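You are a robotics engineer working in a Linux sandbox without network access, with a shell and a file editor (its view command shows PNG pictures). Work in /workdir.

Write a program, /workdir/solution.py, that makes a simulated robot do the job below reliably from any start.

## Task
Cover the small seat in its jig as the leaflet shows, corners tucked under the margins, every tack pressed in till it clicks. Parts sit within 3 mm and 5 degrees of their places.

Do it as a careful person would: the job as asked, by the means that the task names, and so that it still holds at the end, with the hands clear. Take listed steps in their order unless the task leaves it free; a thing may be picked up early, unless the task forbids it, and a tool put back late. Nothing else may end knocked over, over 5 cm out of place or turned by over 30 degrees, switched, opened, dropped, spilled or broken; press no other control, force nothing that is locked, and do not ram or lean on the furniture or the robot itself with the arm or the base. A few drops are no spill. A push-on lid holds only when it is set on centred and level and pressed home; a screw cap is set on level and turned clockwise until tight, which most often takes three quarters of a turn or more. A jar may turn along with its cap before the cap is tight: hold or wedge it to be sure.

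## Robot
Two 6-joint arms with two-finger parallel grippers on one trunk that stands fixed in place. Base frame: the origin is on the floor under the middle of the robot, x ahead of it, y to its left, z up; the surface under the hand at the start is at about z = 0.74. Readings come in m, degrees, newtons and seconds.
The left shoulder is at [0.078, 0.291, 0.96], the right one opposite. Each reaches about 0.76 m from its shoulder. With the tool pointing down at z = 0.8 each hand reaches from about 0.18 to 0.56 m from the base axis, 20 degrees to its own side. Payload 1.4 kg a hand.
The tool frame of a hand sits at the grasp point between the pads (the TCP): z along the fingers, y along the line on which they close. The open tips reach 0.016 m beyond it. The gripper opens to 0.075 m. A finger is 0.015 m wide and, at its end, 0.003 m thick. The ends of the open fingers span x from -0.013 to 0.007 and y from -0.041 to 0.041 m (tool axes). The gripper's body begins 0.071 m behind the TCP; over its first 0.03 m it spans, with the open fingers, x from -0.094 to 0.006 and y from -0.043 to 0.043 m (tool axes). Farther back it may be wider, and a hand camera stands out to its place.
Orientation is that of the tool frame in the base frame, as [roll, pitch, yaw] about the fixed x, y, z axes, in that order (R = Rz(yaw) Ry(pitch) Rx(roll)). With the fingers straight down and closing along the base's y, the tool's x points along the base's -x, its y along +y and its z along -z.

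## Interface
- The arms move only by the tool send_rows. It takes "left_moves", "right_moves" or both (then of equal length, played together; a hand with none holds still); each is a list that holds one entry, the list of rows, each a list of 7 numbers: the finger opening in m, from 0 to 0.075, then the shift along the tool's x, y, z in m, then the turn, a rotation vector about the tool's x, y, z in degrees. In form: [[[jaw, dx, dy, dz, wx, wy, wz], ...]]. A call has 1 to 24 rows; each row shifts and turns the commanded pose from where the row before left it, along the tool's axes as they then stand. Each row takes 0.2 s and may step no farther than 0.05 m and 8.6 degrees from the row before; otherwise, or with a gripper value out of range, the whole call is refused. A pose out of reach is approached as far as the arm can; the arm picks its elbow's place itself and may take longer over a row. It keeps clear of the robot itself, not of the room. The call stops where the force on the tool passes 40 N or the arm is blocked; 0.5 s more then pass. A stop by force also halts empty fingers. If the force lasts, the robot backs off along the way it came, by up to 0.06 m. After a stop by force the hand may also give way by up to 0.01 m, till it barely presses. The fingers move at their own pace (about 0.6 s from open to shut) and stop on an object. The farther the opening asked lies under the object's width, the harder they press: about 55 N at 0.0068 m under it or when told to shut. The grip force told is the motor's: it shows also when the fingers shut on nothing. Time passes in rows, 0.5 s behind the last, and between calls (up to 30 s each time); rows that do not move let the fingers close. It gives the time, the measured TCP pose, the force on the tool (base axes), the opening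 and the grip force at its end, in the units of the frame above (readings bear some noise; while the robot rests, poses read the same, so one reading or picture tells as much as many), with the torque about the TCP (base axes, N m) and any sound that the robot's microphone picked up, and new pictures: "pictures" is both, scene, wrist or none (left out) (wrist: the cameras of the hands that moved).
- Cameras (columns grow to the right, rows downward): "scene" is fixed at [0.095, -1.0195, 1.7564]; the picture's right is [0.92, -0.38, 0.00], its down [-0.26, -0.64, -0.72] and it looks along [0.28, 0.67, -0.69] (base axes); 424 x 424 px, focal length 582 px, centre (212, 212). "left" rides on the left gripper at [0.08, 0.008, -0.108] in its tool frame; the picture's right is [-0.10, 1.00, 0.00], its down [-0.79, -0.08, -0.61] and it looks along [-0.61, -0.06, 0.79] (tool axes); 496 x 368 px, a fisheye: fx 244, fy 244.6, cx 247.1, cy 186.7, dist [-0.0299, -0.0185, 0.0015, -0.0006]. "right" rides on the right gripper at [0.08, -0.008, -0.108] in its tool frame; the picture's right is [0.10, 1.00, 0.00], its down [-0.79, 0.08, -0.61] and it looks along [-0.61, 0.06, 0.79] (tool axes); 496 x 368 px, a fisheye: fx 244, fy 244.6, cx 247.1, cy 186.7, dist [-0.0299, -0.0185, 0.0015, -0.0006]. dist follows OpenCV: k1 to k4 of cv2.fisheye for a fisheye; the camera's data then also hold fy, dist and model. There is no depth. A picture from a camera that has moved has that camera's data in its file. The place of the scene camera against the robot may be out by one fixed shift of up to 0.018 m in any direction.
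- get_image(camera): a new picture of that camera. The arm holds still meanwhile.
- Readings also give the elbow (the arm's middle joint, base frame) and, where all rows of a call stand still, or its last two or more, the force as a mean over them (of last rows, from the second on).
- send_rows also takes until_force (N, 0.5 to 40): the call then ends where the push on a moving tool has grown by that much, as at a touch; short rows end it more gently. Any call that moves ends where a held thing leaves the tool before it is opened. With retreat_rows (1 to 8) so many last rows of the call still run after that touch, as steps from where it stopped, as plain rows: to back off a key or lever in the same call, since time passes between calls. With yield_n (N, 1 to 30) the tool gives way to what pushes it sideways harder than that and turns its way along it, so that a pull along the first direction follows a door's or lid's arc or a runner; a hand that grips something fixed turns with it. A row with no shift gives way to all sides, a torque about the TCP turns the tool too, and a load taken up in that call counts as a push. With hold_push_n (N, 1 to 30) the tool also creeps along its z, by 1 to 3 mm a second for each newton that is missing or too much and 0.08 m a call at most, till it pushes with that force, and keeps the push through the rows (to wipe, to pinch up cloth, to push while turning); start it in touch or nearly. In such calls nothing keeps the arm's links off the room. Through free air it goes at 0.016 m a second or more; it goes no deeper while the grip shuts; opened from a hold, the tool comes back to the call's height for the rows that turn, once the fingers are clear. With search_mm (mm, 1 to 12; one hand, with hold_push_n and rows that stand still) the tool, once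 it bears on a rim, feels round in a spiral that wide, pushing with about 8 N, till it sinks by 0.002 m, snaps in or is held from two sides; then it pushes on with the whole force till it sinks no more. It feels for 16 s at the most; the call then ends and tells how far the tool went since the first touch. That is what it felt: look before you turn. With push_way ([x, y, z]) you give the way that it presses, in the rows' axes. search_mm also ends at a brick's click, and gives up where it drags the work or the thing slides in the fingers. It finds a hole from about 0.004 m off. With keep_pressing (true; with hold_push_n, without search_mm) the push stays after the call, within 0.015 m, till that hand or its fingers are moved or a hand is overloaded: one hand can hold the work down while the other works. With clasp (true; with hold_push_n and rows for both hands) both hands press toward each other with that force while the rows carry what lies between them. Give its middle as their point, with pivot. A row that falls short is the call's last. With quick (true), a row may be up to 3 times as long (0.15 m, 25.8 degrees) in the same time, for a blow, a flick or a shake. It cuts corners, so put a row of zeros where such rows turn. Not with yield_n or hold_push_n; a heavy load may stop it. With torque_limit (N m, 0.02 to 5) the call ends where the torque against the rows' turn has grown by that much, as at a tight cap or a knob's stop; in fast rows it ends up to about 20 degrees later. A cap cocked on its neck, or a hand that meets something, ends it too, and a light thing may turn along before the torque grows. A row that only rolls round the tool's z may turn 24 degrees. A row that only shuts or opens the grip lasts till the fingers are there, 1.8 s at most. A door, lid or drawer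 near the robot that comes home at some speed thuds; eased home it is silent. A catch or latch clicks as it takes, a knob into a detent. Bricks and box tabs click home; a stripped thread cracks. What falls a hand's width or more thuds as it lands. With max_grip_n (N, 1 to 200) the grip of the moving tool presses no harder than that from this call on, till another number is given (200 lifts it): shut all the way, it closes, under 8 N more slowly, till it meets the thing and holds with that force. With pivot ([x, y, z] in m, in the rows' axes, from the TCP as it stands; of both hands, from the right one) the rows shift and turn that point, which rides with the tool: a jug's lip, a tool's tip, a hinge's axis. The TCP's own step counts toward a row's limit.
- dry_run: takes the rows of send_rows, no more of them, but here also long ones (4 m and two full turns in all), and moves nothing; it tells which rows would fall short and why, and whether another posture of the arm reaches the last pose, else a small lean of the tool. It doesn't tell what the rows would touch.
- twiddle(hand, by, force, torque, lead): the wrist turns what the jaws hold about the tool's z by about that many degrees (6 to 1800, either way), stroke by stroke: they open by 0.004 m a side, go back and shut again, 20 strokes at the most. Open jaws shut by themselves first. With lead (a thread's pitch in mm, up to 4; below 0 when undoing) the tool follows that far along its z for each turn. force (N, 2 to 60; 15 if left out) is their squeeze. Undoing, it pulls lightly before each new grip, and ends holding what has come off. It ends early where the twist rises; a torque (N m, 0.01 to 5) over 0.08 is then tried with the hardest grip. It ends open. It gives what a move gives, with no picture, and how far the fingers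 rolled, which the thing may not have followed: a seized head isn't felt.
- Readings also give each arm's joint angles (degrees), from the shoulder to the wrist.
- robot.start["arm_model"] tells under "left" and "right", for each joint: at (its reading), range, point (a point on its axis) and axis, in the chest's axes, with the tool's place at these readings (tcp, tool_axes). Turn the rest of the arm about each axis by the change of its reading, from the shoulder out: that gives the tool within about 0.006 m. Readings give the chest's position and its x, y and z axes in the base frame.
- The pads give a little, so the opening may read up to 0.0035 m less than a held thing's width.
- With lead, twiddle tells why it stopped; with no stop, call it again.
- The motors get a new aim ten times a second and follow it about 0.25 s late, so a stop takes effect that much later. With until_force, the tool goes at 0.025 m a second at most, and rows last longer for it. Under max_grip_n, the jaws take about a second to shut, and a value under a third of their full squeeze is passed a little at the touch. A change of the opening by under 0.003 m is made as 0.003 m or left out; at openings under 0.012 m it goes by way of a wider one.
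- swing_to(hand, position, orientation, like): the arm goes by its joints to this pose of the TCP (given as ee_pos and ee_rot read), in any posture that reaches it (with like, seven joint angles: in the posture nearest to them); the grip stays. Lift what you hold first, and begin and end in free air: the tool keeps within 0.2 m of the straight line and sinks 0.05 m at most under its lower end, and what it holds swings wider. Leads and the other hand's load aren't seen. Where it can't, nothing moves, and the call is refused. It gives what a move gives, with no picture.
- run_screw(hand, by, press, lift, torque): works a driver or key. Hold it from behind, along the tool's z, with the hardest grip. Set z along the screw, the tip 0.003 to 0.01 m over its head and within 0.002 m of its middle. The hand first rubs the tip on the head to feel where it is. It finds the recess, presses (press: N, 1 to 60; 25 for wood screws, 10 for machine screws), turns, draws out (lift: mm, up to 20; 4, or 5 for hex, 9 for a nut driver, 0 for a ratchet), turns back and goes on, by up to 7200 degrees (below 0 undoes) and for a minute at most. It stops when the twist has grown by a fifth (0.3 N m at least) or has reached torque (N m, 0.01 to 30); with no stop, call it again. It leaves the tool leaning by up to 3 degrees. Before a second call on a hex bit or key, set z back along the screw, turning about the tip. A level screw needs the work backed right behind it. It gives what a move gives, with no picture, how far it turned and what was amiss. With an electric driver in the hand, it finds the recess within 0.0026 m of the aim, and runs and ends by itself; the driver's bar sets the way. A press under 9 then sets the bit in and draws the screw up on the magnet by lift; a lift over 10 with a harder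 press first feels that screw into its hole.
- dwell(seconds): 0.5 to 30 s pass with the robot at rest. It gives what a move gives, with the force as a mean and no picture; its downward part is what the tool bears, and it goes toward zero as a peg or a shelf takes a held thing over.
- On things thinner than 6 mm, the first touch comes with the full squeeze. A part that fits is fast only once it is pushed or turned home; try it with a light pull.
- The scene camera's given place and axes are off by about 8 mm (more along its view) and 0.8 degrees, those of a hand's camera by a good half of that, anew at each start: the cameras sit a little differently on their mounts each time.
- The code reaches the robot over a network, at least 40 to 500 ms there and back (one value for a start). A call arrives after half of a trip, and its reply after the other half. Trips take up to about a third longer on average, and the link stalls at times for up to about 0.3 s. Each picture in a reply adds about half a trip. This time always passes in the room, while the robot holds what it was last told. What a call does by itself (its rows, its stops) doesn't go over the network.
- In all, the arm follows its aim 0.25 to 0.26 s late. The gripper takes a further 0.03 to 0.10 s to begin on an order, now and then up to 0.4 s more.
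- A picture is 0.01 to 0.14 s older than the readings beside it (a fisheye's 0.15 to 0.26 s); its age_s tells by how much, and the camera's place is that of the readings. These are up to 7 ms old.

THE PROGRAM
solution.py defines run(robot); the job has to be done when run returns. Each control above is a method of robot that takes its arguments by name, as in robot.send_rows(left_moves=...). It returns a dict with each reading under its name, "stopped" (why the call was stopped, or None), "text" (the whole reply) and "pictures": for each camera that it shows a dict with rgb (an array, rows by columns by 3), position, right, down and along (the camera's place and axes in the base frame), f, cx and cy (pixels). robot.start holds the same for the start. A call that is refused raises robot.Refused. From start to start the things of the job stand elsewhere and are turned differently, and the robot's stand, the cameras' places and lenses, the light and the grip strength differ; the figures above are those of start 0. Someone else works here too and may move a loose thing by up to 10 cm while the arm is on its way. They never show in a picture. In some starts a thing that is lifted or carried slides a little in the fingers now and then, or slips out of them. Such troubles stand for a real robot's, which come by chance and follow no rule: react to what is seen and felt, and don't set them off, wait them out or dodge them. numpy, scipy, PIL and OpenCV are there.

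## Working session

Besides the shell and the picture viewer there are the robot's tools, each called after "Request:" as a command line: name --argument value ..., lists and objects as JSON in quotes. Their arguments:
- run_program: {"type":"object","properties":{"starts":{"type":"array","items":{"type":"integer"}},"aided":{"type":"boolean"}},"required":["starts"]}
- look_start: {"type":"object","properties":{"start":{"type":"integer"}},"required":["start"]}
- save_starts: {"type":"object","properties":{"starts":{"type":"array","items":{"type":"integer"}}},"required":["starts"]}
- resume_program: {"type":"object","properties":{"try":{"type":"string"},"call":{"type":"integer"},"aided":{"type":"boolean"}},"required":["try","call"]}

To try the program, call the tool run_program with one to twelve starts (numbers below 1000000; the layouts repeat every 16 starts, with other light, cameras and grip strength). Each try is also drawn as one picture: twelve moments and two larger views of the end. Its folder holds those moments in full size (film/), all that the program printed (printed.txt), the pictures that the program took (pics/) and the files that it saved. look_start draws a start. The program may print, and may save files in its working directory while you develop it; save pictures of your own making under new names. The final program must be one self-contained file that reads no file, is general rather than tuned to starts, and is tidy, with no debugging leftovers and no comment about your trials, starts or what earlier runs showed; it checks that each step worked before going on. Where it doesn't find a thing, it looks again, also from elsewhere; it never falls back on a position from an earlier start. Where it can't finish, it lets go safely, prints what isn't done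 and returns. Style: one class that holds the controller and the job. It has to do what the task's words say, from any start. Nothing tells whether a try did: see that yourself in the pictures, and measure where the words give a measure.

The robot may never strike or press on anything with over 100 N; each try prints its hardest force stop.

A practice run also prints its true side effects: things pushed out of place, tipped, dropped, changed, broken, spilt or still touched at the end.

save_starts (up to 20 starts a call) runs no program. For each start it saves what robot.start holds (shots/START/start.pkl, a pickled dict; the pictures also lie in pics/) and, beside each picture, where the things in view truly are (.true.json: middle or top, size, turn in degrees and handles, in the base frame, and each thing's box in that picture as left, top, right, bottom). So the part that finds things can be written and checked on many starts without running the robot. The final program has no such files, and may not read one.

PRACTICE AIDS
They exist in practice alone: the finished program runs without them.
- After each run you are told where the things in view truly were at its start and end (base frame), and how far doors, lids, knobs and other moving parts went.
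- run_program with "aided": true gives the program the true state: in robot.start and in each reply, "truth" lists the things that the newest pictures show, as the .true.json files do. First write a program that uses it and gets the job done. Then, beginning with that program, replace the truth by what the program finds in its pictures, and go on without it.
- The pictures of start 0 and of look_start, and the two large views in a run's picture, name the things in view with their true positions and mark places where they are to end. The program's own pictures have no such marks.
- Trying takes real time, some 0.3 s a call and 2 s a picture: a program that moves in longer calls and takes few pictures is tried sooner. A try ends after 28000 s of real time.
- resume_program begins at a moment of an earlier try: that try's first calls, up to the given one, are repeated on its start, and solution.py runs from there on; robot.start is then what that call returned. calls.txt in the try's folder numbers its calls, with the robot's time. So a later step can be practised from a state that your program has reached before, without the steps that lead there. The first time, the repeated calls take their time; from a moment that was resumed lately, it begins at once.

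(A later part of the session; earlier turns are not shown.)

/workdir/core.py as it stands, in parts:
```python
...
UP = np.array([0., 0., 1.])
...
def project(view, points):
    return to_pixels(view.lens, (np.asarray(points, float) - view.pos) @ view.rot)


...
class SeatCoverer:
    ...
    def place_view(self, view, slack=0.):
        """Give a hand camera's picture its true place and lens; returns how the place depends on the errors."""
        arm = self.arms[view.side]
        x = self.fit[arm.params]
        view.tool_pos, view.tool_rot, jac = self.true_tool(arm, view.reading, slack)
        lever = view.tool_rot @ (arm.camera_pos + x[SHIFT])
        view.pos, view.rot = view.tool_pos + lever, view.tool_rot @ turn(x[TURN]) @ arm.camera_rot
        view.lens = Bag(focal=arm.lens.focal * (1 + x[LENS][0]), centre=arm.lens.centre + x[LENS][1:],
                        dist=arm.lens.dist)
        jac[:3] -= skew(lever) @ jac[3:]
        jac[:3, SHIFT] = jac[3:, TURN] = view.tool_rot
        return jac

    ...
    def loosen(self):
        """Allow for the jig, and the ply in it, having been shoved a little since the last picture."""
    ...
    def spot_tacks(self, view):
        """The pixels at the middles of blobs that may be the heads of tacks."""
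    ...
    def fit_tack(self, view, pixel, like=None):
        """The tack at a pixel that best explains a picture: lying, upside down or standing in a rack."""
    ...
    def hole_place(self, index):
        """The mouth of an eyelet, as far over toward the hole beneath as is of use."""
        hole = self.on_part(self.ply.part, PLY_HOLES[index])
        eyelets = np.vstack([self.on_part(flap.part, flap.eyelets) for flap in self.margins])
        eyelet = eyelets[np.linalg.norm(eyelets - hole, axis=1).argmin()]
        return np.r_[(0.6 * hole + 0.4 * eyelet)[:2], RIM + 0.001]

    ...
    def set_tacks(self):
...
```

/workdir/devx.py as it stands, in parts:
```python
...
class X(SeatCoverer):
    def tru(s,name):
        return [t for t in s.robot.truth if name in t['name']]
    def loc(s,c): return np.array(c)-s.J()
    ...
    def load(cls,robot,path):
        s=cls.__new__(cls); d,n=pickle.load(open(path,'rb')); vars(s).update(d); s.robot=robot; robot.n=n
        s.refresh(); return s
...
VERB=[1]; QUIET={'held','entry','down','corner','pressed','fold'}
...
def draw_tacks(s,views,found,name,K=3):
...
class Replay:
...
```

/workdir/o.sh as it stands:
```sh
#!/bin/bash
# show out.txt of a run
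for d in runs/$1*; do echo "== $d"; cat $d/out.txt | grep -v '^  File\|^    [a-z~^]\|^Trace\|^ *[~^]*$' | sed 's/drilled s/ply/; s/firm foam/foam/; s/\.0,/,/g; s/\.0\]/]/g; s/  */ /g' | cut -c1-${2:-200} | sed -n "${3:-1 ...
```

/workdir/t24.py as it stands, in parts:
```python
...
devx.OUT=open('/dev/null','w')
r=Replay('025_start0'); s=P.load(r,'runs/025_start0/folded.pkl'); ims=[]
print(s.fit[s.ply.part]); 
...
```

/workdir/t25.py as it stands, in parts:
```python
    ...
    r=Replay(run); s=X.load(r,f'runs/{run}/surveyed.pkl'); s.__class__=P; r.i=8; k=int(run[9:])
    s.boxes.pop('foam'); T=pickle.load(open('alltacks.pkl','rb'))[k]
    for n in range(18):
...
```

Request:
resume_program --try "025_start0" --call 146 --aided true

```text
start 0: the program ran to its end; ended at 1747 s after 619 calls; force stops 0; side effects: none; picture: runs/037_start0/film.png
truly, at the start (base frame, m): firm foam slab middle [0.535, 0.225, 0.775], turned -90.0 degrees; drilled seat ply middle [0.535, -0.385, 0.765], turned -90.0 degrees; press tack middle [0.369, 0.065, 0.76], turned 102.0 degrees; press tack middle [0.4, 0.233, 0.76], turned 176.0 degrees; press tack middle [0.331, 0.334, 0.76], turned -90.0 degrees; press tack middle [0.453, 0.385, 0.748], turned 67.0 degrees; press tack middle [0.41, 0.267, 0.76], turned 49.0 degrees; press tack middle [0.34, -0.099, 0.76], turned -162.0 degrees; press tack middle [0.287, -0.024, 0.751], turned 170.0 degrees; press tack middle [0.334, -0.478, 0.76], turned 177.0 degrees; press tack middle [0.323, -0.291, 0.76], turned -22.0 degrees; press tack middle [0.315, -0.232, 0.76], turned -87.0 degrees; front linen margin middle [0.403, -0.08, 0.812], turned to -35.1 degrees (shut -60.0, open 93.0); front right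 linen corner middle [0.418, -0.197, 0.811], turned to -35.1 degrees (shut -60.0, open 93.0); front left linen corner middle [0.418, 0.037, 0.811], turned to -35.1 degrees (shut -60.0, open 93.0); right linen margin middle [0.51, -0.211, 0.812], turned to -35.1 degrees (shut -60.0, open 93.0)
truly, at the end (base frame, m): firm foam slab middle [0.511, -0.078, 0.771], turned -90.0 degrees; drilled seat ply middle [0.512, -0.079, 0.79], turned -90.0 degrees; press tack middle [0.33, 0.071, 0.76], turned 157.0 degrees; press tack middle [0.542, 0.022, 0.798], turned 179.0 degrees; press tack middle [0.482, 0.022, 0.798], turned 117.0 degrees; press tack middle [0.588, -0.079, 0.799], turned 132.0 degrees; press tack middle [0.588, -0.019, 0.798], turned 176.0 degrees; press tack middle [0.542, -0.18, 0.798], turned 131.0 degrees; press tack middle [0.287, -0.024, 0.751], turned 170.0 degrees; press tack middle [0.355, -0.054, 0.76], turned 34.0 degrees; press tack middle [0.353, -0.115, 0.76], turned -155.0 degrees; press tack middle [0.588, -0.139, 0.799], turned 142.0 degrees; left linen margin middle [0.512, 0.025, 0.798], turned to 90.7 degrees (shut -60.0, open 93.0); front left linen corner middle [0.439, 0.018, 0.796], turned to 90.4 degrees (shut -60.0, open 93.0); back left linen corner middle [0.584, 0.018, 0.796], turned to 90.7 degrees (shut -60.0, open 93.0); front linen margin middle [0.432, -0.079, 0.798], turned to 89.8 degrees (shut -60.0, open 93.0)
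truly, parts that move: front linen margin turns from -60 (shut) to 93 (open) degrees: -35.1 at the start, -35.1 to 91.2 on the way, 89.8 at the end; front right linen corner turns from -60 (shut) to 93 (open) degrees: -35.1 at the start, -35.1 to 91.1 on the way, 89.8 at the end; front left linen corner turns from -60 (shut) to 93 (open) degrees: -35.1 at the start, -35.1 to 90.7 on the way, 90.4 at the end; right linen margin turns from -60 (shut) to 93 (open) degrees: -35.1 at the start, -35.1 to 91.9 on the way, 90 at the end; back linen margin turns from -60 (shut) to 93 (open) degrees: 91.2 at the start, 90.4 to 91.2 on the way, 91.2 at the end; back right linen corner turns from -60 (shut) to 93 (open) degrees: 90.7 at the start, 90 to 91.4 on the way, 90.7 at the end; back left linen corner turns from -60 (shut) to 93 (open) degrees: 90.7 at the start, 90.3 to 90.7 on the way, 90.7 at the end; yellow air stapler magazine slide slides from 0 (shut) to 110 (open) mm: 0 at the start, 0 to 0 on the way, 0 at the end
EXC
```

```bash
cd /workdir; wc -l runs/037_start0/out.txt; ./o.sh 037_start0 170 1,75
```

```text
188 runs/037_start0/out.txt
== runs/037_start0
#165 r inspect 0.75 19 | mid [-166 -22 8] 90 err [ 1.7 0.1 -0. ] 91 | t 396 p [-168 6 60] w 0.06
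#167 r inspect 0.81 20 | mid [-167 -21 8] 90 err [ 1. 1.1 -0. ] 91 | t 399 p [-183 2 57] w 0.06
#167 r shift head 20 0 4.0 [-0.16 0.03 0.008] -65 t 399 p [-183 2 57] w 0.06
#169 r again head 0.98 [ 1.8 -0.7 0. ] | mid [-165 -22 8] 90 err [ 2.8 0.3 -0. ] 91 | t 403 p [-177 -25 43] w 0.027
#175 r lifted [-1.9 0. 10.2] | mid [-166 -22 30] 90 err [3.3 0.1 0.6] 91 | t 417 p [-174 -25 40] w 0.0148
#181 r inspect 1.19 -67 | mid [-164 24 8] 90 err [-0.2 -0.6 -0. ] 91 | t 432 p [-172 55 61] w 0.06
#183 r again head 0.97 [ 1. -0.9 0. ] | mid [-163 23 8] 90 err [ 0.8 -1.5 -0. ] 91 | t 435 p [-169 36 44] w 0.027
#188 r lifted [-0. 0. 14.3] | mid [-164 23 29] 90 err [ 0.3 -1.1 0.8] 91 | t 446 p [-170 36 41] w 0.0148
#191 r carried 7 | mid [ 30 -100 110] 4 err [ 1.4 -0.3 -1.5] 5 | t 455 p [ 20 -103 125] w 0.0148
#193 r over [ 29.2 -100.1 47. ] | mid [ 30 -100 62] 4 err [ 2.1 -1.2 -0.2] 5 | t 460 p [ 19 -103 77] w 0.0148
#195 r tried 10.2 | mid [ 31 -100 48] 3 err [ 2.1 -0.1 -0.2] 4 | t 466 p [ 20 -103 63] w 0.0148
#197 r press 7 right 15 0 t 469 p [ 20 -103 86] w 0.0258
#199 r standing 1.27 [-2.4 -1. 0. ] t 474 p [ 28 -102 102] w 0.0
 !203 snap None []
#203 r jab 0.009 t 483 p [ 22 -104 90] w 0.0
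#207 r inspect 1.12 90 | mid [-191 -151 8] 90 err [ 0.8 0.8 -0. ] 91 | t 489 p [-166 -141 60] w 0.06
#207 r shift head 90 0 4.0 [-0.16 -0.09 0.008] -65 t 489 p [-166 -141 60] w 0.06
#209 r again head 0.94 [0.3 1.5 0. ] | mid [-191 -150 8] 90 err [ 0.9 2.3 -0. ] 91 | t 494 p [-192 -161 43] w 0.0281
#217 r lifted [-1.9 0. 10.7] | mid [-192 -151 31] 90 err [0.8 2. 0.1] 91 | t 512 p [-192 -160 42] w 0.0151
#223 r inspect 1.16 -62 | mid [-158 -94 8] 90 err [ 0.3 -0.5 -0. ] 91 | t 529 p [-164 -62 58] w 0.06
#225 r again head 0.97 [-0. -0.7 0. ] | mid [-158 -94 8] 90 err [ 0.3 -1.3 -0. ] 91 | t 532 p [-164 -81 45] w 0.027
#229 r lifted [-0. 0. 13.9] | mid [-157 -95 30] 90 err [ 0.7 -1.6 0.3] 91 | t 541 p [-164 -82 42] w 0.0148
#232 r carried 0 | mid [ 76 -58 111] 4 err [ 0.9 -0.4 -1.4] 5 | t 550 p [ 66 -61 126] w 0.0148
#234 r over [ 75.7 -59.5 47. ] | mid [ 76 -59 61] 4 err [ 1.3 -1.4 -1.6] 5 | t 555 p [ 66 -62 77] w 0.0148
#237 r tried 8.4 | mid [ 77 -59 50] 4 err [ 0.7 -0.5 -0.4] 4 | t 565 p [ 66 -63 65] w 0.0148
#239 r press 0 right 22 0 t 568 p [ 66 -63 87] w 0.0258
#241 r standing 1.28 [-4.5 -2.2 0. ] t 572 p [ 74 -62 100] w 0.0
a tack doesn't stand in its eyelet; going on
a tack isn't where it was; going on
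a tack isn't where it was; going on
a tack isn't where it was; going on
#257 r inspect 1.21 158 | mid [-186 -207 8] 90 err [-0.9 0.8 -0. ] 91 | t 600 p [-153 -201 62] w 0.06
#257 r shift head 338 30 3.6 [-0.16 -0.09 0.008] -65 t 600 p [-153 -201 62] w 0.06
#259 r again head 1.52 [ 2.6 -1.1 0. ] | mid [-183 -208 8] 90 err [ 1.8 -0.2 -0. ] 91 | t 605 p [-186 -208 43] w 0.0281
#263 r lifted [ 1.6 0. 11.1] | mid [-187 -208 29] 91 err [ 0.9 -1.1 0.2] 92 | t 614 p [-184 -209 40] w 0.0148
#270 r inspect 1.13 -64 | mid [-156 -97 8] 90 err [ 0.8 -0.8 -0. ] 91 | t 630 p [-164 -62 59] w 0.0597
#272 r again head 1.03 [-0.1 -0.6 0. ] | mid [-157 -98 8] 90 err [ 0.4 -1.6 -0. ] 91 | t 634 p [-162 -83 45] w 0.0284
#276 r lifted [-0. 0. 13.6] | mid [-157 -99 30] 90 err [ 0.4 -1.5 0.3] 92 | t 643 p [-163 -86 42] w 0.0148
#279 r carried 0 | mid [ 76 -59 111] 4 err [ 0.5 -0.7 -1.1] 5 | t 651 p [ 66 -62 126] w 0.0148
the right hand doesn't get to its place; going on
#293 r inspect 1.1 -1 | mid [-174 -395 8] 90 err [ 1.7 0.5 -0. ] 91 | t 686 p [-152 -401 60] w 0.06
#293 r shift head -1 15 3.9 [-0.16 0.03 0.008] -65 t 686 p [-152 -401 60] w 0.06
#295 r again head 1.29 [0.6 0. 0. ] | mid [-174 -394 8] 90 err [ 2.3 0.7 -0. ] 91 | t 690 p [-183 -392 44] w 0.0281
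#300 r lifted [-0.2 0. 11.9] | mid [-175 -395 30] 90 err [2.7 0.2 0.4] 91 | t 702 p [-186 -395 42] w 0.0148
#307 r inspect 1.18 -62 | mid [-159 26 8] 90 err [-0.3 -0.6 -0. ] 91 | t 721 p [-173 56 63] w 0.06
#310 r again head 1.02 [ 1.1 -0.6 0. ] | mid [-158 26 8] 90 err [ 0.7 -1.3 -0. ] 91 | t 725 p [-166 42 48] w 0.027
#315 r lifted [-0.7 0. 13.4] | mid [-159 25 30] 90 err [ 0.9 -1. 0.6] 91 | t 736 p [-166 37 41] w 0.0148
#318 r carried 0 | mid [ 76 -54 117] 3 err [ 0.9 -0.4 -1.4] 4 | t 745 p [ 66 -58 131] w 0.0148
the right hand doesn't get to its place; going on
#331 r inspect 1.13 0 | mid [-222 57 -1] 180 err [1.1 0.8 0. ] 180 | t 778 p [-210 83 47] w 0.0597
#333 r inspect 1.17 0 | mid [-224 57 -1] 180 err [-0.6 1.3 0. ] 180 | t 781 p [-222 86 44] w 0.0597
#333 r shift head 45 47 -0.7 [-0.18 -0.09 0.008] -65 t 781 p [-222 86 44] w 0.0597
the right hand has no clear way; going on
#340 l inspect 1.08 -80 | mid [-137 144 8] 90 err [ 0.7 -1.3 -0. ] 91 | t 800 p [-161 133 59] w 0.0603
#340 l shift head -80 30 3.5 [-0.18 0.09 0.008] 65 t 800 p [-161 133 59] w 0.0603
#342 l again head 0.97 [ 0.5 -1.9 0. ] | mid [-137 142 8] 90 err [ 1. -3.2 -0. ] 91 | t 806 p [-139 157 42] w 0.0232
#350 l lifted [ 1.1 0. 11.5] | mid [-138 143 29] 90 err [ 0.4 -2.8 0.5] 91 | t 825 p [-140 155 40] w 0.0148
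a place is out of the left arm's reach; going on
#357 l inspect 1.0 -5 | mid [-109 316 8] 90 err [ 1.3 0.2 -0. ] 91 | t 843 p [-89 304 58] w 0.0597
#357 l shift head -5 15 3.9 [-0.09 0.39 0.008] -90 t 843 p [-89 304 58] w 0.0597
#359 l again head 1.17 [ 0.1 -0.1 0. ] | mid [-109 316 8] 90 err [ 1.5 0.4 -0. ] 91 | t 847 p [-122 317 41] w 0.0278
#366 l lifted [-1.1 0. 12.3] | mid [-110 317 30] 90 err [1.1 1. 0.4] 91 | t 864 p [-121 318 42] w 0.0148
#372 l inspect 1.15 -91 | mid [-90 386 8] 90 err [ 0.3 -1.1 -0. ] 91 | t 878 p [-60 385 59] w 0.0597
#374 l again head 1.01 [-0.6 0.1 0. ] | mid [-90 386 8] 90 err [-0.2 -1. -0. ] 91 | t 884 p [-90 399 41] w 0.0267
#380 l lifted [-0.7 0. 12.9] | mid [-92 386 31] 90 err [-0.2 -1.4 0.2] 92 | t 897 p [-92 399 42] w 0.0148
#383 l carried 6 | mid [ 29 105 109] 4 err [ 0.1 -1. -0.2] 6 | t 906 p [ 20 110 123] w 0.0148
#388 l over [ 29.8 101.7 47. ] | mid [ 31 101 62] 4 err [-0.1 -0.9 -0.1] 5 | t 920 p [ 22 106 76] w 0.0148
#390 l tried 9.8 | mid [ 31 102 48] 4 err [-0.2 -0.4 0.2] 5 | t 926 p [ 22 107 62] w 0.0148
#392 l press 6 left 22 0 t 928 p [ 20 108 82] w 0.0258
#394 l standing 1.09 [-1.5 0.4 0. ] t 932 p [ 26 105 100] w 0.0
 !398 snap None []
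#398 l jab 0.009 t 941 p [ 24 105 97] w 0.0
#402 l inspect 1.11 -131 | mid [-98 344 8] 90 err [-0.7 -0.7 -0. ] 91 | t 946 p [-63 342 58] w 0.0603
#402 l shift head 49 0 4.0 [-0.09 0.39 0.008] -90 t 946 p [-63 342 58] w 0.0603
#404 l again head 1.39 [0. 0.3 0. ] | mid [-98 344 8] 90 err [-0.5 -0.6 -0. ] 91 | t 950 p [-97 347 42] w 0.0281
```

```bash
cd /workdir && ./o.sh 037_start0 150 76,190 | grep -v "inspect\|lifted\|again\| over \|carried"
```

```text
== runs/037_start0
#430 l tried 10.2 | mid [76 60 48] 4 err [-1.7 -1. -0.3] 5 | t 1014 p [68 65 62] w 0.0148
#432 l press 2 left 38 0 t 1016 p [67 65 82] w 0.0258
#434 l standing 1.06 [-2.7 2. 0. ] t 1020 p [71 64 99] w 0.0
 !438 snap None []
#438 l jab 0.009 t 1028 p [66 68 84] w 0.0
#442 l shift head 86 0 3.9 [-0.09 0.36 0.008] -90 t 1035 p [-143 411 53] w 0.0597
#472 l tried 11.3 | mid [-29 102 47] 4 err [-1.2 -0.3 -1.4] 4 | t 1109 p [-38 107 62] w 0.0148
#474 l press 8 left 15 0 t 1111 p [-40 109 84] w 0.0258
#476 l standing 1.11 [-1.5 0.9 0. ] t 1117 p [-33 106 100] w 0.0
 !479 snap None []
#479 l jab 0.009 t 1123 p [-34 103 97] w 0.0
#483 l shift head 66 0 4.0 [-0.09 0.36 0.008] -90 t 1130 p [-21 473 47] w 0.0597
#518 l tried 11.3 | mid [76 1 47] 4 err [-1.8 -0.4 -0.3] 5 | t 1216 p [67 4 61] w 0.0148
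#520 r press 1 right 28 0 t 1218 p [-270 -420 248] w 0.0699
#524 r standing 1.19 [-4.6 -2.9 0. ] t 1230 p [ 75 3 107] w 0.0
a tack doesn't stand in its eyelet; going on
a tack isn't where it was; going on
a tack isn't where it was; going on
a tack isn't where it was; going on
a tack isn't where it was; going on
a tack isn't where it was; going on
a tack isn't where it was; going on
a tack isn't where it was; going on
a tack isn't where it was; going on
a tack isn't where it was; going on
a tack isn't where it was; going on
a tack isn't where it was; going on
a tack isn't where it was; going on
a tack isn't where it was; going on
a tack isn't where it was; going on
a tack isn't where it was; going on
a tack isn't where it was; going on
a tack isn't where it was; going on
a tack isn't where it was; going on
a tack isn't where it was; going on
a tack isn't where it was; going on
a tack isn't where it was; going on
a tack isn't where it was; going on
a tack isn't where it was; going on
a tack isn't where it was; going on
a tack isn't where it was; going on
a tack isn't where it was; going on
#637 r shift head 336 30 3.6 [-0.18 -0.12 0.008] -65 t 1476 p [ 50 -49 111] w 0.0594
a tack has moved; going on
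a tack isn't where it was; going on
a tack isn't where it was; going on
a tack isn't where it was; going on
a tack isn't where it was; going on
a tack isn't where it was; going on
a tack isn't where it was; going on
a tack isn't where it was; going on
a tack isn't where it was; going on
a tack isn't where it was; going on
a tack isn't where it was; going on
a tack isn't where it was; going on
a tack isn't where it was; going on
a tack isn't where it was; going on
a tack isn't where it was; going on
a tack isn't where it was; going on
a tack isn't where it was; going on
a tack isn't where it was; going on
a tack isn't where it was; going on
a tack isn't where it was; going on
a tack isn't where it was; going on
a tack isn't where it was; going on
a tack isn't where it was; going on
a tack isn't where it was; going on
a tack isn't where it was; going on
a tack isn't where it was; going on
a tack isn't where it was; going on
a tack isn't where it was; going on
a tack isn't where it was; going on
a tack isn't where it was; going on
['empty', 'empty', 'home', 'empty', 'empty', 'empty', 'home', 'home', 'home', 'empty']
CHECKPOINT end 765
core.Trouble: only 4 of the 10 tacks have clicked
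```

```bash
cd /workdir && ls -la runs/037_start0/log.pkl && cat > t30.py <<'E'
from devx import *
import devx,core,time
core.print=lambda *a:None; devx.say=lambda *a:None
r=Replay('037_start0'); s=X.load(r,'runs/025_start0/folded.pkl'); VERB[0]=0
T=pickle.load(open('alltacks.pkl','rb'))
V=[];S=[]
def slim(v): return Bag(**{k:(w.astype(np.uint8) if k=='rgb' else w) for k,w in vars(v).items() if k in('side','reading','rgb','width','pos','rot','lens','free','tool_pos','tool_rot')})
nt=X.note_tacks; st=X.see_standing
def note_tacks(self,v,place):
    nt(self,v,place); V.append((slim(v),place,[(self.loc(t['centre']),t['yaw'],t['tilt']) for t in self.tru('tack')],list(self.holes)))
def see(self,v,i):
    S.append((slim(v),i,self.hole_place(i),[(self.loc(t['centre'])) for t in self.tru('tack')])); return st(self,v,i)
X.note_tacks=note_tacks; X.see_standing=see
t0=time.time()
s.loosen()
try: s.set_tacks()
except Exception as e: print(repr(e))
print(r.i,len(r.log),time.time()-t0,len(V),len(S))
pickle.dump((V,S),open('v37.pkl','wb'))
E
python3 t30.py; cat > t31.py <<'E'
from devx import *
V,S=pickle.load(open('v37.pkl','rb')); s=X.load(Bag(),'runs/037_start0/end.pkl')
vs=[];fs=[]
for v,i,h,ts in S:
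    v.rgb=v.rgb.astype(np.float32)
    like=Bag(head=np.r_[h[:2],0.054],axis=-UP,ground=0.05,score=0); t=s.fit_tack(v,project(v,like.head),like); vs.append(v); fs.append([like,t])
n=0
for v,place,ts,holes in V[::2]:
    v.rgb=v.rgb.astype(np.float32); F=[]
    for px in s.spot_tacks(v):
        f=s.fit_tack(v,px)
        if f.score>0.6 and f.head[0]<0.15 and min([np.linalg.norm(f.head+0.007*f.axis-t[0]) for t in ts],default=1)>0.012 and n<48: F.append(f); n+=1
    vs.append(v); fs.append(F)
draw_tacks(s,vs,fs,'v/a.png',K=2)
E
python3 t31.py
```

```text
-rw-r--r-- 1 agent agent 72671308 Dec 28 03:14 runs/037_start0/log.pkl
Trouble('only 4 of the 10 tacks have clicked')
619 620 37.98652958869934 89 6
```

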